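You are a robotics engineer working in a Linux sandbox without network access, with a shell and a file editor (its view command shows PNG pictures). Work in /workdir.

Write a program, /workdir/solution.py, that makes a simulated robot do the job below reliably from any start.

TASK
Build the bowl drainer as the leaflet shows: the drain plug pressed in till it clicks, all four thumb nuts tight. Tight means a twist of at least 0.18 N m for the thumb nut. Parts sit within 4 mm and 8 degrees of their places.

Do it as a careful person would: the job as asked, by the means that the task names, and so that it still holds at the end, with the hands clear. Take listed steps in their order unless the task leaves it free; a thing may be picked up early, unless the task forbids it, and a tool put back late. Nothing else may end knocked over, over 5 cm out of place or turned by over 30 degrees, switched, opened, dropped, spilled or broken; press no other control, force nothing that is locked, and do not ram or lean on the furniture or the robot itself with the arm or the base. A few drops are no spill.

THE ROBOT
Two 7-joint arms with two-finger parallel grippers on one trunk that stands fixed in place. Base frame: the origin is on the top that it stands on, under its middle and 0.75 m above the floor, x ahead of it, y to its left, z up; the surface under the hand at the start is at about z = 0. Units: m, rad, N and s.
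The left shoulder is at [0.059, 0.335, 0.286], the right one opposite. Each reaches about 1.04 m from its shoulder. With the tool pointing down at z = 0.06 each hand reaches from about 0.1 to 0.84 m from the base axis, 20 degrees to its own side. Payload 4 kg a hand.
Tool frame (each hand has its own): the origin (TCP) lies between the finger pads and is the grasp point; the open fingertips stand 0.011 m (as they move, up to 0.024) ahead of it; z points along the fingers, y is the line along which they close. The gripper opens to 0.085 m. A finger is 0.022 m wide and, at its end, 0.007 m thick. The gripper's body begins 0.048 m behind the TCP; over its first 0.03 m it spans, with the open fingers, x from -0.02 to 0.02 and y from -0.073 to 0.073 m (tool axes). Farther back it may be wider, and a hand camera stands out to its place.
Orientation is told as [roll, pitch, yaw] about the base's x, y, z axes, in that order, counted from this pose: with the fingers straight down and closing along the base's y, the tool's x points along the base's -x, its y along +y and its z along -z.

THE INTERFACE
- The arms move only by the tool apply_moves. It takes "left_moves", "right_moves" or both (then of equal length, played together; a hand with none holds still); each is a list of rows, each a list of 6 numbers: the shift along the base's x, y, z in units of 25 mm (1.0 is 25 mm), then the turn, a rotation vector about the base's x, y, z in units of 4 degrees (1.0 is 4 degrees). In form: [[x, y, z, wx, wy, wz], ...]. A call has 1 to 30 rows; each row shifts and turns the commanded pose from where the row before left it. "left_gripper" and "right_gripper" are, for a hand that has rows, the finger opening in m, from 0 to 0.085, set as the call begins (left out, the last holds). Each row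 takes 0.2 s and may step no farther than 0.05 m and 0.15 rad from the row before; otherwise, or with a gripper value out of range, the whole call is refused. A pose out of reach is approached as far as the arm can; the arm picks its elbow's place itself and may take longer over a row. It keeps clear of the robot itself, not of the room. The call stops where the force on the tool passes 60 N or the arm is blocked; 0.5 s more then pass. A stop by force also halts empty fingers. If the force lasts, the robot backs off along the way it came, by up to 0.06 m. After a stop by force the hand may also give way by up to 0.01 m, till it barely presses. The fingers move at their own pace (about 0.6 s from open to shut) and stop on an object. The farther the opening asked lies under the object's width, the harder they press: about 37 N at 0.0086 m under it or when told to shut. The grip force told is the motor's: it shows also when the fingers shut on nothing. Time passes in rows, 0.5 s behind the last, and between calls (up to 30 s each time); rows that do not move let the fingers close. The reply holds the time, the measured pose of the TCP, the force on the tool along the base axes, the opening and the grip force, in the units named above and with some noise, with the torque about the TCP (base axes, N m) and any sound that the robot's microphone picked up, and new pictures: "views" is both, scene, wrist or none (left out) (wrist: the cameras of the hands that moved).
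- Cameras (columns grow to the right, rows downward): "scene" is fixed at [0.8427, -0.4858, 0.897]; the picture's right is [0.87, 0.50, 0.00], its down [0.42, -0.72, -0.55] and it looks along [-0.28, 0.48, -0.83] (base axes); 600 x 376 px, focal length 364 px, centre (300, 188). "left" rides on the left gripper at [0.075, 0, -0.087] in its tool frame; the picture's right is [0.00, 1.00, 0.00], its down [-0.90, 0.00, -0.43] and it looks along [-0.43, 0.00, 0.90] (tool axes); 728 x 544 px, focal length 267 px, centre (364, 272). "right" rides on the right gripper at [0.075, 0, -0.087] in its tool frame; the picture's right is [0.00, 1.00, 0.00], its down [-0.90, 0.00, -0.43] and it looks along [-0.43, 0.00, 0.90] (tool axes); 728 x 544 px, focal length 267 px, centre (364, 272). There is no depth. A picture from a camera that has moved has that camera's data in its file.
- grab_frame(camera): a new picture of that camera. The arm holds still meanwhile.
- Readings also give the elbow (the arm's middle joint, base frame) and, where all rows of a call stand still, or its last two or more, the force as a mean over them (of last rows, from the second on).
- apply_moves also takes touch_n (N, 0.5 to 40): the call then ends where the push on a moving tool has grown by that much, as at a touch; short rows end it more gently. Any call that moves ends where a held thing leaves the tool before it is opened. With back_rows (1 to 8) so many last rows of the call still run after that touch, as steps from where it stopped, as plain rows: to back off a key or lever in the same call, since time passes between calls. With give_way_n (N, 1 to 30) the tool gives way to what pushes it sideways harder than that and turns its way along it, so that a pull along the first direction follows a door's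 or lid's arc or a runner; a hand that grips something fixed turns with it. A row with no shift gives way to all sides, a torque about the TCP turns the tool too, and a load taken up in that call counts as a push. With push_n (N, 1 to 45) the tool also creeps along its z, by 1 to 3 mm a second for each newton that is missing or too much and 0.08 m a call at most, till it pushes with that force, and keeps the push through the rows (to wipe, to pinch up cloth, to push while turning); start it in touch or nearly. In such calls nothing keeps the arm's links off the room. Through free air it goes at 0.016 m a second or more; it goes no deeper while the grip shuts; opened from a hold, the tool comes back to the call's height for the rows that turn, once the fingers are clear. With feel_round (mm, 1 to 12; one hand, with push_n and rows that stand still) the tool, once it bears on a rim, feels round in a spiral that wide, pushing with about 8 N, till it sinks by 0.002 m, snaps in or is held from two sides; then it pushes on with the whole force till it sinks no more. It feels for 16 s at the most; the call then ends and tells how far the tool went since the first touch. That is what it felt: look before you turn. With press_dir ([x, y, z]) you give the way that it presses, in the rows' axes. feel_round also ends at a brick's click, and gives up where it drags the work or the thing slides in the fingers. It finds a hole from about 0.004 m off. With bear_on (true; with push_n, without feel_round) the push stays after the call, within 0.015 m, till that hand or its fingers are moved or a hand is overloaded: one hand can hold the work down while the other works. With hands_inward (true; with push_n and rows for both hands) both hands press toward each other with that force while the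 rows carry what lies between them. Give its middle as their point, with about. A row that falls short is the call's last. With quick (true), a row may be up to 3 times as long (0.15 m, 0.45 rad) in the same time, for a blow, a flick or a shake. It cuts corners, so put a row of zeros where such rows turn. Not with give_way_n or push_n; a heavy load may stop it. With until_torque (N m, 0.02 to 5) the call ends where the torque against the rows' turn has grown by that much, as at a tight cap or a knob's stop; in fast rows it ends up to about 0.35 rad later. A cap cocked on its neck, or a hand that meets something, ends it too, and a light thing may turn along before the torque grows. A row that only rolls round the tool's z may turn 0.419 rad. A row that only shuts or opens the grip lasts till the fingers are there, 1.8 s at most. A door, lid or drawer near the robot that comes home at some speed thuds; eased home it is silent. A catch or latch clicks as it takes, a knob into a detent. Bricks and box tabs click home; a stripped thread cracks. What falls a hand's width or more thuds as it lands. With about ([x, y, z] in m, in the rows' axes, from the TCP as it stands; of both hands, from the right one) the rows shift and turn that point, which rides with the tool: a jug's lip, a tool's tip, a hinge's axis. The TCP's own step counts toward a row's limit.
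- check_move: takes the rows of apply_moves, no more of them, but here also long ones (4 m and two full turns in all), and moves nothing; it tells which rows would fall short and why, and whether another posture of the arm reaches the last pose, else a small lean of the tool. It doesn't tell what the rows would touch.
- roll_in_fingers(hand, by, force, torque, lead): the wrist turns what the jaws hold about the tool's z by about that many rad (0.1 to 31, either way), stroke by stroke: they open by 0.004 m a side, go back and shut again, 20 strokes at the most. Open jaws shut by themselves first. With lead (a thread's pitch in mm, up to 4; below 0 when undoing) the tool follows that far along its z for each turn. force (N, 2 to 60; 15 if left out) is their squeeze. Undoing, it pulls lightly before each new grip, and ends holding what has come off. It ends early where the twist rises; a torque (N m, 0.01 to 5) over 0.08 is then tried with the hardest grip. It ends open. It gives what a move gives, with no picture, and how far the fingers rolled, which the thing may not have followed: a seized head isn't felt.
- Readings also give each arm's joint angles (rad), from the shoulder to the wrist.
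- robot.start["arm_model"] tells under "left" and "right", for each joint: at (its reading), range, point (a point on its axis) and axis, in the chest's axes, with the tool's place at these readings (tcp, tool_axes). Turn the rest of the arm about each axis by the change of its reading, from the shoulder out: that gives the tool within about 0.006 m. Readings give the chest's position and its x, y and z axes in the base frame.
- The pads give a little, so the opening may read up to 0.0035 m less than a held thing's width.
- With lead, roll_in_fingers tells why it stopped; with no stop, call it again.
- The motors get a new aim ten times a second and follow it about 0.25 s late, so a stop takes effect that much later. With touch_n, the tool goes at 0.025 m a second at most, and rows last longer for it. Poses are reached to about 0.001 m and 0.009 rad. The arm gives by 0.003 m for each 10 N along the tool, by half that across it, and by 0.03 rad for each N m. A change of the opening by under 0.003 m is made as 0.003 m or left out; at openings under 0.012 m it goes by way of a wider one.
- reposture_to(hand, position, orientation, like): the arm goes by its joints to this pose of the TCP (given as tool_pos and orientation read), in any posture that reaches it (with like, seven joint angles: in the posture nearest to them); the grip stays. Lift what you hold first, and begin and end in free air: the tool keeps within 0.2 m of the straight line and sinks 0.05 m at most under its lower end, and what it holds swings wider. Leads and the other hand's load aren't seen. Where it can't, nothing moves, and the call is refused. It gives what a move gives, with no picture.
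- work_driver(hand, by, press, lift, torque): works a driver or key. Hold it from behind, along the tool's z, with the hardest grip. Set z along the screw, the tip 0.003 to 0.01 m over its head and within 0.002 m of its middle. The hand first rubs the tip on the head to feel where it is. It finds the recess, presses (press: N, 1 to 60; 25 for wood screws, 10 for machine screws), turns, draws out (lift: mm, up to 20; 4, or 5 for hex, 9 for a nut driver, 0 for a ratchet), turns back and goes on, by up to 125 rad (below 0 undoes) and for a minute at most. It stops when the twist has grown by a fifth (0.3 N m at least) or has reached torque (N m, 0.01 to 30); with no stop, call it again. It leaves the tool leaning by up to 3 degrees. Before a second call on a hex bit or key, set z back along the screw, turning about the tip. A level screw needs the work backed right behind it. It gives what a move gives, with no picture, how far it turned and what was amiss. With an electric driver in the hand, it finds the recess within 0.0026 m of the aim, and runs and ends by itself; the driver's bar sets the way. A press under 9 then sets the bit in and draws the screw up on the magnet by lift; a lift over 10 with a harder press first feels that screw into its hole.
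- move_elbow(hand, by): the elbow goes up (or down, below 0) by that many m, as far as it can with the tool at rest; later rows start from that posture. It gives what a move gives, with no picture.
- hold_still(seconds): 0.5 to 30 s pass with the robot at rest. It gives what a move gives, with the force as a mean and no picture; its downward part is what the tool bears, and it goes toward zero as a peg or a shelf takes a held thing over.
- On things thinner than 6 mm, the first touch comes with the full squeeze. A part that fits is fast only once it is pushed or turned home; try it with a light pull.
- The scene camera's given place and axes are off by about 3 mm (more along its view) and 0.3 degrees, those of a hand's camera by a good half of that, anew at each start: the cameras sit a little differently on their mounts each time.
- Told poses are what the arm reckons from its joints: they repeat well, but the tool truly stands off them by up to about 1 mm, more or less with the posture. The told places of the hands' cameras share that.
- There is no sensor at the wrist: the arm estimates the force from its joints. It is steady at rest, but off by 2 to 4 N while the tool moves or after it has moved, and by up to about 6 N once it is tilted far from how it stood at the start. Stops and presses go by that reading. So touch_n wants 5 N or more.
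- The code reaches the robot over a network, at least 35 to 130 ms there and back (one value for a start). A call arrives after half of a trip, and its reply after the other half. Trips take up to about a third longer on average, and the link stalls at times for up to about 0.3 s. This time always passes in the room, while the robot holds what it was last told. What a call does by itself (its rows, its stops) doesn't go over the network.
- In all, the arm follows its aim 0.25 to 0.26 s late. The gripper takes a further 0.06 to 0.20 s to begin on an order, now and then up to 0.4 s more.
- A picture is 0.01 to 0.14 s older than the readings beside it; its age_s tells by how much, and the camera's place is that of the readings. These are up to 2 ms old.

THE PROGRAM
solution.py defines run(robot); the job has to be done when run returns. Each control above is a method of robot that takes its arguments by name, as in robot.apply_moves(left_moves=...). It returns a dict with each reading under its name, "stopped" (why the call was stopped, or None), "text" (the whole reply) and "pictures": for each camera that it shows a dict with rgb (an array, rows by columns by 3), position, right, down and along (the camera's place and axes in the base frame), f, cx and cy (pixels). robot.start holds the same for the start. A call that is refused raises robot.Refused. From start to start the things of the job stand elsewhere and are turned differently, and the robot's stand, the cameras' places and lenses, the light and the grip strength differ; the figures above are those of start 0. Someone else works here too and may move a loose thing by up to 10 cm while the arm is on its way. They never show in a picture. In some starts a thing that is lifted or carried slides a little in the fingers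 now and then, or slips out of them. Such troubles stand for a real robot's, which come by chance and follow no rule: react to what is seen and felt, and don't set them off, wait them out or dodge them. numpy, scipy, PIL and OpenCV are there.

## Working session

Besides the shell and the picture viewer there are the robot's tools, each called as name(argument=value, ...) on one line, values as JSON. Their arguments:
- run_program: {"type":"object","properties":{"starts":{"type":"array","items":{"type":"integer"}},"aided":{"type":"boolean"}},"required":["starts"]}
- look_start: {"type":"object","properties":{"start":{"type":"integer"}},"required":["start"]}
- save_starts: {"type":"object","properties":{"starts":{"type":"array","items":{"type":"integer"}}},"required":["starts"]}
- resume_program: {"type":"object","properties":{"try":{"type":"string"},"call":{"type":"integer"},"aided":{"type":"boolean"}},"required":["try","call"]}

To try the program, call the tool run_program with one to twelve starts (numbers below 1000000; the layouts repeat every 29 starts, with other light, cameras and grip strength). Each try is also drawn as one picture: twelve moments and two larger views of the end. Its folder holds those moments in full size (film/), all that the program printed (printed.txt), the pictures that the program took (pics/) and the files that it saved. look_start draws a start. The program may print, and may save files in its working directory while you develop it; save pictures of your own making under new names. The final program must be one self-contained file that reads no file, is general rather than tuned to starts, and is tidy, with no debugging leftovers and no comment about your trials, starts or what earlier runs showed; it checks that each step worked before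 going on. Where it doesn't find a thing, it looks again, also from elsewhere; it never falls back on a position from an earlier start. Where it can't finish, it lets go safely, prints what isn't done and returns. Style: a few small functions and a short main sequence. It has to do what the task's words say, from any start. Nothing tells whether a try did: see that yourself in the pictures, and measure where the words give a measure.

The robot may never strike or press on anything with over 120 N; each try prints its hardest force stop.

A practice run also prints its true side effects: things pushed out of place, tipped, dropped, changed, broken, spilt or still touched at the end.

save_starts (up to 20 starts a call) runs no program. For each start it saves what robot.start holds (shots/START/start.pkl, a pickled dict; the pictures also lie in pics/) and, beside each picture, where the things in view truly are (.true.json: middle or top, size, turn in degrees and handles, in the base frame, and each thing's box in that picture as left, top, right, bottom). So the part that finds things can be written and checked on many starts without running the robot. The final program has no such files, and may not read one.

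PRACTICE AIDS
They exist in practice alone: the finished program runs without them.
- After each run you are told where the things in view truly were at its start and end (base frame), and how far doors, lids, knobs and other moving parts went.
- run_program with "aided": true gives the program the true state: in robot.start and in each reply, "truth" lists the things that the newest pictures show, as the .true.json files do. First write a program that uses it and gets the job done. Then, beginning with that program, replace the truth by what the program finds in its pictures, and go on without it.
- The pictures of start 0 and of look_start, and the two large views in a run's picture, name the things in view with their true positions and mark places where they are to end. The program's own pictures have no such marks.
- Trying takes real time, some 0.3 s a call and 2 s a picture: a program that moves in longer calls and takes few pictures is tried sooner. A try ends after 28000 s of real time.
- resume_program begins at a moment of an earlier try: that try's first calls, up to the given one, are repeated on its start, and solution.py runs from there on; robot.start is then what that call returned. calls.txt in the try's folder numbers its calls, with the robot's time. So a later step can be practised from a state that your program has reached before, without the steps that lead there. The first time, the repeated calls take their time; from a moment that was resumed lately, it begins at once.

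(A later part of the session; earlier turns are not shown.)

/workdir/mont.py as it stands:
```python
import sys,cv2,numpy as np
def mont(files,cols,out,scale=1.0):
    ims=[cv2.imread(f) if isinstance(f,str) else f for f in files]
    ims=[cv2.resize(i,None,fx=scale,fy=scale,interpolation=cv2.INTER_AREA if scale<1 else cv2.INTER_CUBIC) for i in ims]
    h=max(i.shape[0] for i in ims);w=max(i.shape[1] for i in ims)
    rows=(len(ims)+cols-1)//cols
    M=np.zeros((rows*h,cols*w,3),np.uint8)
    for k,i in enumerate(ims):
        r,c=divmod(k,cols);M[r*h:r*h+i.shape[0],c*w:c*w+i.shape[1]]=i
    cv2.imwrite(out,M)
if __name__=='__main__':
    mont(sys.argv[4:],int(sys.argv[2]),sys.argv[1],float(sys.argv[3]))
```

```bash
cd /workdir; stat -c '%y %n' shots/*/start.pkl | sort | cut -c12-19,36- | tr '\n' ' '; echo; stat -c '%y %n' runs/005_start0/pics/*.png runs/005_start0/film/* runs/005_start0/*.* | sort | cut -c12-19,53- | tr '\n' ' '; cat runs/005_start0/calls.txt | tr '\n' ';'; ps aux | head -20; uptime
```

```text
10:46:26 shots/18/start.pkl 10:46:32 shots/19/start.pkl 10:52:57 shots/17/start.pkl 10:52:57 shots/16/start.pkl 10:56:42 shots/15/start.pkl 10:59:13 shots/14/start.pkl 11:02:50 shots/13/start.pkl 11:05:16 shots/12/start.pkl 11:08:43 shots/11/start.pkl 11:10:58 shots/10/start.pkl 11:14:35 shots/9/start.pkl 11:16:19 shots/8/start.pkl 11:18:48 shots/7/start.pkl 11:21:56 shots/6/start.pkl 11:24:10 shots/5/start.pkl 11:27:18 shots/4/start.pkl 11:29:20 shots/3/start.pkl 11:33:14 shots/2/start.pkl 11:35:44 shots/1/start.pkl 11:38:55 shots/0/start.pkl 11:45:54 shots/20/start.pkl 11:45:58 shots/21/start.pkl 11:54:21 shots/23/start.pkl 11:54:24 shots/22/start.pkl 11:57:38 shots/24/start.pkl 12:00:19 shots/25/start.pkl 12:01:39 shots/26/start.pkl 12:07:40 shots/27/start.pkl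 12:08:14 shots/28/start.pkl 
00:00:00calls.txt 00:00:00film.png 00:00:00film/00_0s.png 00:00:00film/01_6s.png 00:00:00film/02_6s.png 00:00:00film/03_11s.png 00:00:00film/04_16s.png 00:00:00film/05_22s.png 00:00:00film/06_22s.png 00:00:00film/07_27s.png 00:00:00film/08_35s.png 00:00:00film/09_40s.png 00:00:00film/10_40s.png 00:00:00film/11_41s.png 00:00:00pics/000_left.png 00:00:00pics/000_right.png 00:00:00pics/000_scene.png 00:00:00pics/001_right.png 00:00:00pics/002_right.png 00:00:00pics/003_right.png 00:00:00pics/005_right.png 00:00:00pics/006_right.png 00:00:00pics/007_right.png 00:00:00pics/009_right.png 00:00:00pics/011_left.png 00:00:00pics/013_left.png 00:00:00pics/014_left.png 00:00:00pics/015_left.png 00:00:00pics/016_left.png 00:00:00pics/018_left.png 00:00:00pics/019_left.png 00:00:00pics/021_left.png 00:00:00pics/023_left.png 00:00:00pics/024_left.png 00:00:00pics/025_left.png 00:00:00pics/027_left.png 00:00:00pics/029_left.png 00:00:00pics/030_left.png 00:00:00pics/032_left.png 12:31:42solution.py 12:34:19printed.txt 1 1.8 s apply_moves;2 3.2 s apply_moves;3 5.8 s apply_moves;4 7.7 s apply_moves;5 8.9 s apply_moves;6 11.2 s apply_moves;7 12.0 s apply_moves;8 14.2 s apply_moves;9 16.3 s apply_moves;10 17.9 s apply_moves;11 19.1 s apply_moves;12 20.6 s apply_moves;13 21.8 s apply_moves;14 22.8 s apply_moves;15 23.8 s apply_moves;16 25.0 s apply_moves;17 27.1 s apply_moves;18 30.1 s apply_moves;19 31.6 s apply_moves;20 35.0 s apply_moves;21 36.7 s apply_moves;22 38.6 s apply_moves;23 39.4 s apply_moves;24 40.2 s apply_moves;25 41.4 s apply_moves;USER       PID %CPU %MEM    VSZ   RSS TTY      STAT START   TIME COMMAND
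root         1  0.3  0.3  66784 12604 ?        S<Ll 10:37   0:24 /process_api --firecracker-init --addr 0.0.0.0:2024 --max-ws-buffer-size 32768 --block-local-connections --log-vsock-port 5002 --control-vsock-port 5001 --listen-vsock-port 2024 --tcp-readiness-only --auth-required
root         2  0.0  0.0      0     0 ?        S    10:37   0:00 [kthreadd]
root         3  0.0  0.0      0     0 ?        S    10:37   0:00 [pool_workqueue_release]
root         4  0.0  0.0      0     0 ?        I<   10:37   0:00 [kworker/R-rcu_gp]
root         5  0.0  0.0      0     0 ?        I<   10:37   0:00 [kworker/R-sync_wq]
root         6  0.0  0.0      0     0 ?        I<   10:37   0:00 [kworker/R-kvfree_rcu_reclaim]
root         7  0.0  0.0      0     0 ?        I<   10:37   0:00 [kworker/R-slub_flushwq]
root         8  0.0  0.0      0     0 ?        I<   10:37   0:00 [kworker/R-netns]
root        10  0.0  0.0      0     0 ?        I<   10:37   0:00 [kworker/0:0H-kblockd]
root        13  0.0  0.0      0     0 ?        I<   10:37   0:00 [kworker/R-mm_percpu_wq]
root        14  0.0  0.0      0     0 ?        S    10:37   0:00 [ksoftirqd/0]
root        15  0.0  0.0      0     0 ?        I    10:37   0:00 [rcu_preempt]
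root        16  0.0  0.0      0     0 ?        S    10:37   0:00 [rcu_exp_par_gp_kthread_worker/0]
root        17  0.0  0.0      0     0 ?        S    10:37   0:00 [rcu_exp_gp_kthread_worker]
root        18  0.0  0.0      0     0 ?        S    10:37   0:00 [migration/0]
root        19  0.0  0.0      0     0 ?        I<   10:37   0:00 [kworker/R-vmap_drain]
root        20  0.0  0.0      0     0 ?        I<   10:37   0:00 [kworker/R-vmap_drain_helpers]
root        21  0.0  0.0      0     0 ?        S    10:37   0:00 [cpuhp/0]
root        22  0.0  0.0      0     0 ?        S    10:37   0:00 [cpuhp/1]
 12:37:24 up  1:59,  0 users,  load average: 0.01, 0.00, 0.00
```

```bash
mkdir -p /workdir/src && cd /workdir/src && cat > a_geom.py <<'E'
"""Builds the bowl drainer of the leaflet with two arms and their hand cameras."""
import itertools

import cv2
import numpy as np
from scipy.spatial import ConvexHull
from scipy.spatial.transform import Rotation

MM = 1e-3
UP = np.array([0.0, 0.0, 1.0])


# ---------------------------------------------------------------- poses

def rot(vector):
    return cv2.Rodrigues(np.asarray(vector, float))[0]


def rotvec(matrix):
    return Rotation.from_matrix(matrix[:3, :3]).as_rotvec()


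def pose(position=(0, 0, 0), rotation=None):
    frame = np.eye(4)
    frame[:3, 3] = position
    if rotation is not None:
        frame[:3, :3] = rotation
    return frame


def flat(x=0.0, y=0.0, z=0.0, yaw=0.0):
    return pose((x, y, z), rot(UP * yaw))


def inverse(frame):
    return pose(-frame[:3, :3].T @ frame[:3, 3], frame[:3, :3].T)


def carry(frame, points):
    return np.asarray(points, float) @ frame[:3, :3].T + frame[:3, 3]


def shifted(frame, shift):
    return pose(frame[:3, 3] + shift, frame[:3, :3])


def turned(frame, vector, about):
    """The frame, turned by a rotation vector about a point."""
    rotation = rot(vector)
    return pose(about + rotation @ (frame[:3, 3] - about), rotation @ frame[:3, :3])


def unit(vector):
    return vector / (np.linalg.norm(vector, axis=-1, keepdims=True) + 1e-12)


def angle(first, second):
    return np.arccos(np.clip(unit(first) @ unit(second), -1, 1))


def heading(frame):
    return np.arctan2(frame[1, 0], frame[0, 0])


def apart(first, second):
    return np.linalg.norm(first[:3, 3] - second[:3, 3])


def twist(first, second):
    return np.linalg.norm(rotvec(first[:3, :3] @ second[:3, :3].T))

E
cat > b_shape.py <<'E'

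# ---------------------------------------------------------------- shapes (drawn in mm)

LIGHT, TEAL, DARK, HOLE, STEEL = range(5)


def rect(size_x, size_y, z, x=0.0, y=0.0):
    return [(x + a * size_x / 2, y + b * size_y / 2, z) for a, b in ((-1, -1), (1, -1), (1, 1), (-1, 1))]


def ring(diameter, z, x=0.0, y=0.0, sides=16):
    turns = np.arange(sides) * 2 * np.pi / sides
    return [(x + diameter / 2 * np.cos(a), y + diameter / 2 * np.sin(a), z) for a in turns]


def block(size_x, size_y, low, high, x=0.0, y=0.0):
    return rect(size_x, size_y, low, x, y) + rect(size_x, size_y, high, x, y)


class Shape:
    """Convex solids, with the edges that a camera can see on them."""

    def __init__(self):
        self.solids, self.edges = [], []

    def solid(self, corners, colour, edges=True):
        corners = np.array(corners, float) * MM
        hull = ConvexHull(corners)
        _, first = np.unique(hull.equations.round(5) + 0.0, axis=0, return_index=True)
        self.solids.append((hull.equations[first], corners[hull.vertices], colour))
        for face, others in enumerate(hull.neighbors if edges else []):
            for k, other in enumerate(others):
                normals = hull.equations[[face, other], :3]
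                if other > face and normals[0] @ normals[1] < 0.9999:
                    self.edges.append((*corners[np.delete(hull.simplices[face], k)], *normals, colour))
        return self

    def outline(self, corners, normal, colour):
        """A closed line on a face, counter-clockwise seen from outside."""
        corners, normal = np.array(corners, float) * MM, np.array(normal, float)
        for start, end in zip(corners, np.roll(corners, -1, 0)):
            self.edges.append((start, end, normal, normal, colour))
        return self

    def bore(self, diameter, low, high, x=0.0, y=0.0):
        self.outline(ring(diameter, high, x, y, 12), UP, HOLE)
        return self.outline(ring(diameter, low, x, y, 12)[::-1], -UP, HOLE)

    def wire(self, path, diameter, across, colour):
        """A round wire along a path that lies square to the direction across."""
        path, across = np.array(path, float), np.array(across, float)
        for start, end in zip(path, path[1:]):
            other = np.cross(unit(end - start), across)
            spokes = [across * np.cos(a) + other * np.sin(a) for a in np.arange(12) * np.pi / 6]
            self.solid([p + s * diameter / 2 for p in (start, end) for s in spokes[::2]], colour, False)
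            for k, spoke in enumerate(spokes):
                normals = unit(spoke + spokes[k - 1]), unit(spoke + spokes[(k + 1) % 12])
                ends = [(p + spoke * diameter * 0.505) * MM for p in (start, end)]
                self.edges.append((*ends, *normals, colour))
        return self

    def done(self, spacing=2.5):
        """Spreads points along the edges."""
        starts, ends, left, right, colour = (np.array(column) for column in zip(*self.edges))
        counts = np.ceil(np.linalg.norm(ends - starts, axis=1) / (spacing * MM) - 0.01).astype(int)
        edge = np.repeat(np.arange(len(counts)), counts)
        share = np.concatenate([(np.arange(n) + 0.5) / n for n in counts])
        self.points = starts[edge] + share[:, None] * (ends - starts)[edge]
        self.along, self.colour = unit(ends - starts)[edge], colour[edge]
        self.left, self.right = left[edge], right[edge]
        self.sharp = (self.left * self.right).sum(1)
        self.sharp = (self.sharp < 0.8) | (self.sharp > 0.9999)
        self.corners = np.vstack([corners for _, corners, _ in self.solids])
        self.middle = (self.corners.min(0) + self.corners.max(0)) / 2
        self.radius = np.linalg.norm(self.corners - self.middle, axis=1).max()
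        self.planes = np.vstack([planes for planes, _, _ in self.solids]).astype(np.float32)
        self.firsts = np.cumsum([0] + [len(planes) for planes, _, _ in self.solids[:-1]])
        return self

    def hides(self, points, eye):
        """Which of the points lie behind a solid, seen from the eye (both in the shape's frame)."""
        rays = unit(eye - points)
        offsets = self.middle - points
        near = np.linalg.norm(offsets - (offsets * rays).sum(1, keepdims=True) * rays, axis=1) < self.radius
        hidden = np.zeros(len(points), bool)
        if near.any():
            height = self.planes[:, :3] @ points[near].T.astype(np.float32) + self.planes[:, 3:] + 0.1 * MM
            rate = self.planes[:, :3] @ rays[near].T.astype(np.float32) + 1e-9
            crossing = -height / rate
            enter = np.maximum.reduceat(np.where(rate < 0, crossing, 0), self.firsts)
            leave = np.minimum.reduceat(np.where(rate > 0, crossing, 1), self.firsts)
            hidden[near] = (leave > np.maximum(enter, 0)).any(0)
        return hidden

    def clearance(self, points):
        """About how far each point (in the shape's frame) lies outside the solids."""
        height = self.planes[:, :3] @ points.T.astype(np.float32) + self.planes[:, 3:]
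        return np.maximum.reduceat(height, self.firsts).min(0)

E
cat > /workdir/dev.py <<'E'
import json,glob,cv2,numpy as np,pickle
def load_pic(path):
    d=json.load(open(path.replace('.png','.json')))
    d={k:(np.array(v,float) if isinstance(v,list) else v) for k,v in d.items()}
    d['rgb']=cv2.imread(path)[:,:,::-1].copy(); d['path']=path
    return d
def rectify(p,z,x0,x1,y0,y1,res,T=np.eye(4),grid=0.01):
    xs=np.arange(x0,x1,res);ys=np.arange(y1,y0,-res)
    X,Y=np.meshgrid(xs,ys);P=np.stack([X,Y,np.full_like(X,z)],-1)@T[:3,:3].T+T[:3,3]-p['position']
    d=P@p['along'];u=P@p['right']/d*p['f']+p['cx']-.5;v=P@p['down']/d*p['f']+p['cy']-.5
    im=cv2.remap(p['rgb'][:,:,::-1].copy(),u.astype('f4'),v.astype('f4'),cv2.INTER_CUBIC)
    if grid:
        for x in np.arange(np.ceil(x0/grid),x1/grid)*grid:
            c=int(round((x-x0)/res));im[:8,c:c+1]=(0,0,255);cv2.putText(im,'%d'%round(x*1000),(c-8,20),0,0.33,(0,255,255))
        for y in np.arange(np.ceil(y0/grid),y1/grid)*grid:
            c=int(round((y1-y)/res));im[c:c+1,:8]=(0,0,255);cv2.putText(im,'%d'%round(y*1000),(10,c+4),0,0.33,(0,255,255))
    return im
E
cd /workdir; python - <<'E'
import sys;sys.path.insert(0,'src')
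from a_geom import *
from dev import *
from mont import mont
P=lambda n:load_pic(glob.glob(f'runs/005_start0/pics/{n:03d}_*.png')[0])
def vert(c,yaw): # plane through c containing horizontal dir yaw and z
    T=np.eye(4);T[:3,0]=[np.cos(yaw),np.sin(yaw),0];T[:3,1]=[0,0,1];T[:3,2]=np.cross(T[:3,0],T[:3,1]);T[:3,3]=c;return T
r=0.0002
ims=[rectify(P(24),0,-.05,.05,-0.005,.085,r,vert((.417,.205,.006),np.radians(176))),
rectify(P(27),0,-.05,.05,-0.005,.095,r,vert((.513,.298,.006),np.radians(53))),
rectify(P(21),0,-.05,.05,-0.005,.095,r,vert((.513,.298,.006),np.radians(143))),
rectify(P(5),.0125,-.09,-.0,-.02,.02,r,flat(.572,-.333,0,np.pi/2)),
rectify(P(19),.022,-.025,.025,-.025,.025,r/2,flat(.663,.099,0,np.pi/2)),
rectify(P(5),.0125,.0,.09,-.02,.02,r,flat(.572,-.333,0,np.pi/2)),
]
mont(ims,3,'v/a.png')
E
```

```text
(no output)
```

View /workdir/v/a.png

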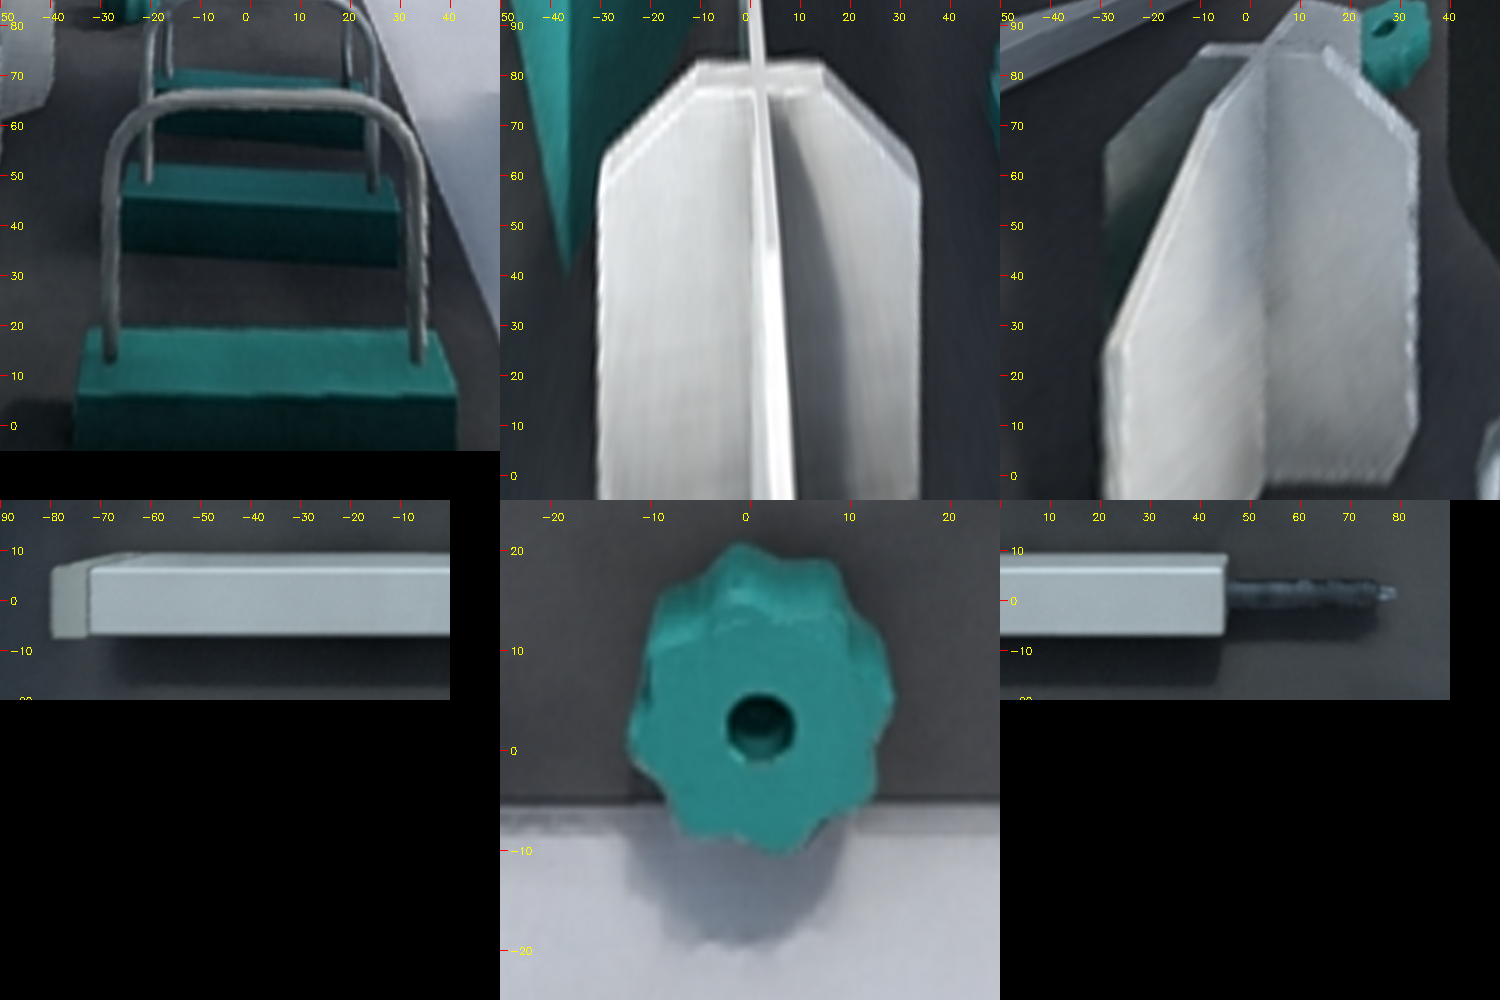

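```bash
cd /workdir/src && cat > d_view.py <<'E'

# ---------------------------------------------------------------- seeing

class View:
    """One picture, with the camera's place and what of the own hand stands in it."""

    def __init__(self, picture, tool=None, gap=None, mount=None):
        self.told = pose(picture["position"], Rotation.from_matrix(
            np.column_stack([picture["right"], picture["down"], picture["along"]])).as_matrix())
        self.focal, self.centre = picture["f"], np.array([picture["cx"], picture["cy"]]) - 0.5
        self.image = cv2.GaussianBlur(np.asarray(picture["rgb"], np.float32), (0, 0), 0.6)
        self.size = np.array(self.image.shape[1::-1])
        self.tool, self.mount = tool, [np.eye(4)] if mount is None else mount
        self.free = np.zeros(self.image.shape[:2], np.uint8)
        self.free[2:-2, 2:-2] = 1
        if tool is not None:
            self.blank(fingers(gap), tool, 3)

    @property
    def frame(self):
        return self.told @ self.mount[0]

    def project(self, points):
        local = carry(inverse(self.frame), points)
        depth = np.maximum(local[..., 2], 0.005)
        return local[..., :2] / depth[..., None] * self.focal + self.centre, depth

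    def blank(self, shape, place, margin):
        for _, corners, _ in shape.solids:
            outline = cv2.convexHull(self.project(carry(place, corners))[0].round().astype(np.int32))
            cv2.fillConvexPoly(self.free, outline, 0)
            cv2.polylines(self.free, [outline], True, 0, 2 * margin)

    def pick(self, table, pixels):
        """The table's entries at these pixels; those outside the picture get its border's."""
        spots = np.clip(pixels + 0.5, 0, self.size - 1).astype(np.int32)
        return table[spots[..., 1], spots[..., 0]]

    def sample(self, pixels):
        return cv2.remap(self.image, pixels.astype(np.float32), None, cv2.INTER_LINEAR, borderMode=cv2.BORDER_REPLICATE)

    def edges(self, shape, place, others=(), most=400):
        """The edge points of a shape that this picture would show."""
        eye = self.frame[:3, 3]
        own_eye = carry(inverse(place), eye)
        rays = unit(own_eye - shape.points)
        left, right = (shape.left * rays).sum(1), (shape.right * rays).sum(1)
        rim = left * right < 0
        shown = np.flatnonzero(rim | shape.sharp & (np.minimum(left, right) > 0.12))
        pixels, _ = self.project(carry(place, shape.points[shown]))
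        shown = shown[self.pick(self.free, pixels) > 0]
        shown = shown[np.unique(np.linspace(0, len(shown) - 1, min(len(shown), int(1.5 * most))).astype(int))]
        shown = shown[~shape.hides(shape.points[shown], own_eye)]
        for other, where in others:
            back = inverse(where)
            shown = shown[~other.hides(carry(back @ place, shape.points[shown]), carry(back, eye))]
        outward = np.where((shape.colour == HOLE)[shown, None], np.cross(shape.along[shown], shape.left[shown]),
                           shape.left[shown] + shape.right[shown])
        return Edges(self, place, shape.points[shown], shape.along[shown], outward, shape.colour[shown], rim[shown])


class Edges:
    """Edge points in one picture, with the way out of the shape across each."""

    def __init__(self, view, place, points, along, outward, colour, rim):
        self.view, self.colour, self.rim = view, colour, rim
        self.points = carry(place, points)
        self.pixels, self.depth = view.project(self.points)
        step = view.project(carry(place, points + along * MM))[0] - self.pixels
        out = view.project(carry(place, points + outward * 0.1 * MM))[0] - self.pixels
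        self.tangent = unit(step)
        self.normal = self.tangent[:, ::-1] * [1, -1]
        self.normal *= np.where((self.normal * out).sum(1, keepdims=True) < 0, -1, 1)
        self.weight = np.clip(np.linalg.norm(step, axis=1) * self.depth / (view.focal * MM), 0, 1)
        self.weight *= np.where(rim | (colour == HOLE), 1.0, 0.5)

    def slopes(self, about):
        """How far each point moves across its edge (px) with a shift, and a turn about a point."""
        frame = self.view.frame
        lean = (self.normal * (self.pixels - self.view.centre)).sum(1, keepdims=True)
        shift = (self.view.focal * self.normal @ frame[:3, :2].T - lean * frame[:3, 2]) / self.depth[:, None]
        return np.hstack([shift, np.cross(self.points - about, shift)])

    def contrast(self, reach):
        """The picture's contrast across each edge, at whole pixels from -reach to reach."""
        line = self.pixels[:, None] + np.arange(-reach - 1, reach + 2)[:, None] * self.normal[:, None]
        colours = sum(self.view.sample(line + side * self.tangent[:, None]) for side in (-1.2, 0, 1.2)) / 3
        fall = colours[:, :-2] - colours[:, 2:]
        strength = np.sqrt((fall ** 2).mean(2))
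        wrong = np.where((self.colour == HOLE)[:, None], fall.sum(2) > 0,
                         (self.rim & (self.colour == TEAL))[:, None] & (fall[..., 1] - fall[..., 0] < 0.5))
        level = 2.0 + 0.035 * colours[:, 1:-1].mean(2)
        return np.where(wrong, 0.15, 1) * strength / level * self.view.pick(self.view.free, line[:, 1:-1])

    def match(self, reach):
        """The offset (px) of the picture's edge that best goes with each point, and the trust in it."""
        span = int(np.ceil(2 * reach)) + 1
        contrast = self.contrast(span)
        before, here, after = contrast[:, :-2], contrast[:, 1:-1], contrast[:, 2:]
        offsets = np.arange(1 - span, span) + 0.5 * (after - before) / np.maximum(2 * here - before - after, 1e-6)
        trust = np.where((here >= before) & (here > after), here ** 2 / (here ** 2 + 1.5 ** 2), 0)
        trust *= np.exp(-0.5 * (offsets / reach) ** 2)
        best = np.arange(len(trust)), trust.argmax(1)
        return np.where(trust[best] > 0, offsets[best], 0), trust[best]


def nudged(place, change, about):
    return shifted(turned(place, change[3:], about), change[:3])


def spread(shift, turn, frame=None):
    """A matrix whose columns are the likely errors of a pose: mm and degrees, in a frame's axes."""
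    sizes = np.diag(np.r_[np.broadcast_to(shift, 3) * MM, np.radians(np.broadcast_to(turn, 3))])
    return sizes if frame is None else np.kron(np.eye(2), frame[:3, :3]) @ sizes


def best_change(sets, about, errors, rng):
    """Searches the changes of a pose, in units of its likely errors, for the best lie on the pictures' edges."""
    slopes = np.vstack([edges.slopes(about) for edges in sets]) @ errors
    weight = np.concatenate([edges.weight for edges in sets]).astype(np.float32)
    reach = int(np.clip(3 * np.median(np.linalg.norm(slopes, axis=1)), 4, 40))
    contrast = np.vstack([edges.contrast(reach) for edges in sets])
    worth = (contrast ** 2 / (contrast ** 2 + 2.5 ** 2)).astype(np.float32)
    worth = np.pad(worth, ((0, 0), (1, 1)), constant_values=worth.mean())
    rows = np.arange(len(worth)) * worth.shape[1]
    tries = rng.normal(size=(1200, 6))
    for size in (0.4, 0.2, 0.1, 0.05, 0):
        table = cv2.GaussianBlur(worth, (0, 1), max(0.3, size * reach / 6), borderType=cv2.BORDER_REPLICATE).ravel()
        spots = np.clip((tries @ slopes.T).astype(np.float32) + (reach + 1.5), 0, 2 * reach + 2).astype(np.int32)
        score = table[spots + rows] @ weight / weight.sum() - 0.002 * (tries ** 2).sum(1)
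        best = tries[np.argsort(-score)[:20]]
        tries = np.vstack([best, np.repeat(best, 20, 0) + size * rng.normal(size=(400, 6))])
    return best[0]


def fit(shape, guess, views, errors, others=(), search=True):
    """The pose near a guess in which a shape's edges lie on those of the pictures, and how well they do."""
    place, total, rng, quality = guess, np.zeros(6), np.random.default_rng(0), 0.0
    about = carry(guess, shape.middle)
    for reach in [0, 0][:2 * search] + [2.0, 1.5, 1.2, 1.0]:
        most = (500 if reach else 250) // len(views) + 30
        sets = [edges for edges in (view.edges(shape, place, others, most) for view in views) if len(edges.rim)]
        if sum(len(edges.rim) for edges in sets) < 12:
            return place, 0.0
        if reach:
            slopes = np.vstack([edges.slopes(about) for edges in sets]) @ errors
            weight = np.concatenate([edges.weight for edges in sets])
            offsets, trust = np.hstack([edges.match(reach) for edges in sets])
            quality = trust @ weight / weight.sum()
            weighted = slopes.T * trust * weight * min(1.0, 100 / weight.sum()) * 2
            total += np.linalg.solve(weighted @ slopes + np.eye(6), weighted @ offsets - total)
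        else:
            size = 0.35 if total.any() else 1.0
            total += size * best_change(sets, about, errors * size, rng)
        place = nudged(guess, errors @ total, about)
    return place, quality

E
cat > c_parts.py <<'E'

def finger_tip(gap):
    """How far the fingertips stand ahead of the tool's origin."""
    return np.sqrt(0.0575 ** 2 - (gap / 2 - 0.0055) ** 2) - 0.033


def fingers(gap):
    """The gripper at this opening, in the tool's frame."""
    shape, half, tip = Shape(), gap / 2 / MM, finger_tip(gap) / MM
    for side in (-1, 1):
        def plate(width, *outline):
            return [(x, side * y, z) for x in (-width / 2, width / 2) for y, z in outline]
        shape.solid(plate(22, (half, tip), (half + 7, tip), (half + 7.5, tip - 38), (half, tip - 38)), DARK)
        shape.solid(plate(17, (half + 7, tip - 8), (half + 13, tip - 22), (half + 13, tip - 45), (half + 3, tip - 45)), DARK)
        shape.solid(plate(27, (half + 3, tip - 38), (half + 13, tip - 38), (half + 31, tip - 53), (half + 31, tip - 62),
                          (half + 3, tip - 50)), DARK)
        shape.solid(plate(39, (half + 2, tip - 42), (half + 13, tip - 42), (20, -80), (7, -80)), DARK)
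        shape.solid(plate(27, (half + 19, tip - 55), (half + 31, tip - 55), (half / 3 + 58, -88), (half / 3 + 44, -88)), DARK)
    shape.solid(block(40, 76, -90, -64), DARK).solid(ring(88, -85) + ring(94, -260), DARK)
    return shape.done(5)

E
cd /workdir; cat > dims.py <<'E'
import sys
exec(''.join(open(f'/workdir/src/{n}.py').read() for n in('a_geom','b_shape','c_parts','d_view')))
from dev import *
D=dict(floor=3,rim=16,wall=3,tx=320,ty=170,sx0=-141,sx1=71,sy=65,so=24,si=14,sh=30,
 rib0=-86,ribd=50,ribw=5,ribl=28,ribh=11,ribt=4,riby=0,
 fx=123,fy=35,fo=60,fi=54,fh=16,dx=123,dy=-45,do=28,di=18,dh=13,
 hb=12,hw=31,ht=66,hd=3.5,hr=16,hl=72,hx=14,
 hs=52,hh=70,hi=47,
 vw=62,vt=2.4,vh=84,vs=63,vtop=24,vb=54,vl=10,
 lw=13,lb=121,lf=6,lt=11,ls=6,lh=150,
 bl=225,bw=13,bh=12,bhole=7.5,bx=106,by=65,wd=3,ws=22.5,wz=6,
 rl=145,rw=14,rh=13,rhole=7.5,ry=65,
 pd=29,ph=21,pc=10,ps=18,nd=26,ni=22.5,nh=16,nl=6,nb=15,nhole=7)
def make(name,D):
    d=type('d',(),D);s=Shape()
    if name=='tray':
        s.solid(block(d.tx-1,d.ty-1,0,d.floor),LIGHT,False)
        for k in(-1,1):
            s.solid(block(d.tx,d.wall,0,d.rim,0,k*(d.ty-d.wall)/2),LIGHT)
            s.solid(block(d.wall,d.ty,0,d.rim,k*(d.tx-d.wall)/2,0),LIGHT)
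            for x in(d.sx0,d.sx1):
                s.solid(block(d.so,d.so,d.floor,d.sh,x,k*d.sy),LIGHT).outline(rect(d.si,d.si,d.sh,x,k*d.sy),UP,HOLE)
            w=(d.fo-d.fi)/2
            s.solid(block(d.fo,w,d.floor,d.fh,d.fx,d.fy+k*(d.fo-w)/2),LIGHT).solid(block(w,d.fo,d.floor,d.fh,d.fx+k*(d.fo-w)/2,d.fy),LIGHT)
        for k in range(3): s.solid(rect(d.ribw,d.ribl,d.floor,d.rib0+k*d.ribd,d.riby)+rect(d.ribt,d.ribl+d.ribt-d.ribw,d.ribh,d.rib0+k*d.ribd,d.riby),LIGHT)
        s.solid(ring(d.do,d.floor,d.dx,d.dy)+ring(d.do,d.dh,d.dx,d.dy),LIGHT).outline(ring(d.di,d.dh,d.dx,d.dy),UP,HOLE)
    if name=='hoop':
        s.solid(block(d.hx,d.hl,0,d.hb),TEAL)
        arc=[(0,d.hw-d.hr+d.hr*np.cos(a),d.ht-d.hr+d.hr*np.sin(a)) for a in np.linspace(0,np.pi/2,4)]
        half=[(0,d.hw,d.hb)]+arc
        s.wire(half+[(0,-y,z) for _,y,z in half[::-1]],d.hd,(1,0,0),LIGHT)
    if name=='holder':
        s.solid(block(d.hs,d.hs,0,d.hh),TEAL).outline(rect(d.hi,d.hi,d.hh),UP,TEAL)
    if name=='divider':
        for a in(np.pi/4,-np.pi/4):
            s.solid(carry(flat(yaw=a),rect(d.vb,d.vt,0)+block(d.vw,d.vt,d.vl,d.vs)+rect(d.vtop,d.vt,d.vh)),LIGHT)
    if name=='leg':
        s.solid(rect(d.lt,d.lt,0)+block(d.lw,d.lw,d.lf,d.lb),LIGHT).wire([(0,0,d.lb),(0,0,d.lh)],d.ls,(1,0,0),STEEL)
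    if name=='shelf':
        for k in(-1,1):
            s.solid(block(d.bl,d.bw,0,d.bh,0,k*d.by),LIGHT).bore(d.bhole,0,d.bh,d.bx,k*d.by).bore(d.bhole,0,d.bh,-d.bx,k*d.by)
        for k in range(-4,5): s.wire([(k*d.ws,-59,d.wz),(k*d.ws,59,d.wz)],d.wd,(1,0,0),LIGHT)
    if name=='rail':
        s.solid(block(d.rw,d.rl,0,d.rh),LIGHT).bore(d.rhole,0,d.rh,0,d.ry).bore(d.rhole,0,d.rh,0,-d.ry)
    if name=='plug':
        s.solid(ring(d.pd,d.pc)+ring(d.pd,d.ph),DARK).solid(ring(d.ps,0)+ring(d.ps,d.pc),DARK)
    if name=='nut':
        s.solid(ring(d.nd,d.nl,sides=8)+ring(d.nd,d.nh,sides=8),TEAL).solid(ring(d.nb,0)+ring(d.nb,d.nl),TEAL).bore(d.nhole,0,d.nh)
    return s.done()
keys=dict(tray='floor rim wall tx ty sx0 sx1 sy so si rib0 ribd ribw ribl ribh ribt riby fx fy fo fi fh dx dy do di dh sh',hoop='hb hw ht hd hr hl hx',holder='hs hh hi',divider='vw vt vh vs vtop vb vl',leg='lw lb lf lt ls',shelf='bl bw bh bhole bx by wd ws wz',rail='rl rw rh rhole ry',plug='pd ph pc',nut='nd nh nl nhole')
r=np.radians
def legp(x,y): return pose((x,y-.077,.0125),rot([-np.pi/2,0,0]))
things=[['tray',flat(.462,0,.006,r(90))]]+[['hoop',flat(.417,y,.006,r(a))] for y,a in((.205,86),(.255,90),(.305,94))]+[['leg',legp(*p)] for p in((.572,-.333),(.622,-.333),(.594,-.128),(.642,-.128))]+[['shelf',flat(.452,-.31,.006,r(92))],['rail',flat(.594,.07,.006,r(178))],['rail',flat(.678,.309,.006,r(183))],['holder',flat(.527,.23,.006,r(96))],['divider',flat(.513,.298,.006,r(8))],['plug',flat(.533,.378,.006)],['nut',flat(.663,.099,.006,r(-57))],['nut',flat(.581,.35,.006,r(109))]]
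CAM=pose((.075,0,-.087),np.array([[0,1,0],[-.9025,0,-.4307],[-.4307,0,.9025]]).T)
mounts={'left':[np.eye(4)],'right':[np.eye(4)]}
views=[]
for f in sorted(glob.glob('/workdir/runs/005_start0/pics/0*.png')):
    n=int(f.split('/')[-1][:3]);side=f.split('_')[-1][:-4]
    if side=='scene' or n in(0,9,29,30,32):continue
    p=load_pic(f);v=View(p);v=View(p,v.told@inverse(CAM),.085,mounts[side]);v.side=side;v.n=n;views.append(v)
def draw(v,things,shapes,scale=2):
    im=cv2.resize(v.image[:,:,::-1].clip(0,255).astype('u1'),None,fx=scale,fy=scale,interpolation=cv2.INTER_CUBIC)
    for n,T in things:
        e=v.edges(shapes[n],T,[(shapes[m],U) for m,U in things if U is not T],3000)
        for p in e.pixels: cv2.circle(im,tuple(((p+.5)*scale*8-4).astype(int)),6,(0,0,255),-1,shift=3)
    c,_=cv2.findContours(cv2.resize(v.free,None,fx=scale,fy=scale),cv2.RETR_LIST,cv2.CHAIN_APPROX_SIMPLE);cv2.drawContours(im,c,-1,(0,255,255))
    return im
if __name__=='__main__':
    import time
    # stage 1: mounts
    K=[k for n in keys for k in keys[n].split()]
    D0=dict(D)
    for it,reach in enumerate([4,4,3,3,2,2,2,1.5,1.5,1.2,1.2,1,1]):
        shapes={n:make(n,D) for n in keys}
        NP=12+3*len(things)+len(K);A=np.zeros((NP,NP));b=np.zeros(NP);q={}
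        dsh={}
        for n in keys:
            for k in keys[n].split():
                dsh[k]=make(n,{**D,k:D[k]+.3})
        from scipy.spatial import cKDTree
        dP={}
        for n in keys:
            s=shapes[n]
            for k in keys[n].split():
                s2=dsh[k]
                f=lambda s:np.hstack([s.points,(s.left+s.right)*.02,np.abs(s.along)*.02])
                dP[k]=(s2.points[cKDTree(f(s2)).query(f(s))[1]]-s.points)/.3
        trees={n:cKDTree(shapes[n].points) for n in keys}
        for v in views:
            for i,(n,T) in enumerate(things):
                e=v.edges(shapes[n],T,[(shapes[m],U) for m,U in things if U is not T],1500)
                if len(e.rim)<5:continue
                off,tr=e.match(reach);w=tr*e.weight*(e.depth<.25)
                J=np.zeros((len(off),NP));S=e.slopes(v.frame[:3,3]);o=0 if v.side=='left' else 6
                J[:,o:o+6]=-S@np.kron(np.eye(2),v.frame[:3,:3])*[1e-3,1e-3,1e-3,.002,.002,.002]
                S=e.slopes(T[:3,3]);J[:,12+3*i:15+3*i]=S[:,[0,1,5]]*[1e-3,1e-3,.01]
                idx=trees[n].query(carry(inverse(T),e.points))[1]
                if it>1:
                  for k in keys[n].split(): J[:,12+3*len(things)+K.index(k)]=((dP[k][idx]@T[:3,:3].T)*S[:,:3]).sum(1)
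                A+=(J.T*w)@J;b+=(J.T*w)@off;q.setdefault(n,[]).append(tr.mean())
        pri=np.r_[np.ones(12)*3,np.ones(3*len(things))*3,np.ones(len(K))*3]
        x=np.linalg.solve(A+np.diag(pri),b)
        for s,o in(('left',0),('right',6)): mounts[s][0]=mounts[s][0]@pose(x[o:o+3]*1e-3,rot(x[o+3:o+6]*.002))
        for i,t in enumerate(things):
            c=x[12+3*i:15+3*i];t[1]=nudged(t[1],np.array([c[0]*1e-3,c[1]*1e-3,0,0,0,c[2]*.01]),t[1][:3,3])
        for j,k in enumerate(K): D[k]+=x[12+3*len(things)+j]
        print(it,{n:round(np.mean(v),2).item() for n,v in q.items()}) if it%4==0 else 0
    for s in mounts: print(s,(mounts[s][0][:3,3]*1e3).round(2),np.degrees(rotvec(mounts[s][0])).round(2))
    for n in keys: print(n,{k:round(float(D[k]),1) for k in keys[n].split()})
    for n,T in things: print(n,T[:3,3].round(4),round(np.degrees(heading(T)),1),end='; ')
    pickle.dump((D,things,mounts),open('/workdir/dims.pkl','wb'))
    from mont import mont
    V={v.n:v for v in views}
    mont([draw(V[n],things,shapes,1.3) for n in(14,25,5,24)],2,'/workdir/v/a.png')
E
time python dims.py
```

```text
0 {'tray': 0.7, 'leg': 0.74, 'shelf': 0.64, 'rail': 0.76, 'hoop': 0.67, 'holder': 0.62, 'divider': 0.8, 'nut': 0.61, 'plug': 0.72}
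4 {'tray': 0.67, 'leg': 0.76, 'shelf': 0.75, 'rail': 0.84, 'hoop': 0.78, 'holder': 0.73, 'divider': 0.79, 'nut': 0.59, 'plug': 0.8}
8 {'tray': 0.67, 'leg': 0.72, 'shelf': 0.74, 'rail': 0.84, 'hoop': 0.79, 'holder': 0.75, 'divider': 0.77, 'nut': 0.54, 'plug': 0.77}
12 {'tray': 0.59, 'leg': 0.66, 'shelf': 0.65, 'rail': 0.79, 'hoop': 0.74, 'holder': 0.69, 'divider': 0.73, 'nut': 0.44, 'plug': 0.64}
left [-1.41  1.3   2.73] [0.11 0.07 0.16]
right [-0.71  0.    1.35] [-0.15 -0.05  0.03]
tray {'floor': 4.5, 'rim': 15.5, 'wall': 3.9, 'tx': 319.7, 'ty': 170.2, 'sx0': -140.0, 'sx1': 69.8, 'sy': 64.1, 'so': 23.9, 'si': 13.2, 'rib0': -86.2, 'ribd': 50.4, 'ribw': 4.6, 'ribl': 28.4, 'ribh': 10.5, 'ribt': 3.6, 'riby': -0.9, 'fx': 123.8, 'fy': 33.5, 'fo': 56.9, 'fi': 56.1, 'fh': 16.5, 'dx': 122.3, 'dy': -47.1, 'do': 27.5, 'di': 18.8, 'dh': 14.6, 'sh': 30.0}
hoop {'hb': 14.6, 'hw': 30.0, 'ht': 66.3, 'hd': 3.6, 'hr': 15.4, 'hl': 71.8, 'hx': 13.8}
holder {'hs': 51.6, 'hh': 69.4, 'hi': 45.8}
divider {'vw': 61.4, 'vt': 0.3, 'vh': 85.2, 'vs': 64.5, 'vtop': 22.9, 'vb': 53.2, 'vl': 8.9}
leg {'lw': 12.8, 'lb': 119.8, 'lf': 0.9, 'lt': 9.3, 'ls': 4.6}
shelf {'bl': 224.3, 'bw': 15.5, 'bh': 11.0, 'bhole': 7.0, 'bx': 104.4, 'by': 64.3, 'wd': 2.9, 'ws': 22.0, 'wz': 7.2}
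rail {'rl': 145.0, 'rw': 14.6, 'rh': 12.9, 'rhole': 7.4, 'ry': 64.0}
plug {'pd': 28.9, 'ph': 17.8, 'pc': 5.8}
nut {'nd': 26.1, 'nh': 15.7, 'nl': 4.3, 'nhole': 6.2}
tray [4.609e-01 1.000e-04 6.000e-03] 90.0; hoop [0.4158 0.2049 0.006 ] 86.0; hoop [0.4157 0.255  0.006 ] 89.8; hoop [0.4157 0.305  0.006 ] 93.9; leg [ 0.5708 -0.4093  0.0125] -0.2; leg [ 0.6201 -0.4089  0.0125] -0.3; leg [ 0.5927 -0.205   0.0125] -0.2; leg [ 0.6402 -0.2058  0.0125] -0.5; shelf [ 0.4514 -0.3091  0.006 ] 91.5; rail [0.5929 0.0698 0.006 ] 178.0; rail [0.6768 0.309  0.006 ] -176.8; holder [0.5258 0.2301 0.006 ] 96.2; divider [0.5123 0.2977 0.006 ] 10.5; plug [0.5327 0.3787 0.006 ] 0.0; nut [0.662  0.0988 0.006 ] -54.4; nut [0.5805 0.3505 0.006 ] 109.5; 
real	0m45.554s
user	1m6.302s
sys	0m0.654s
```

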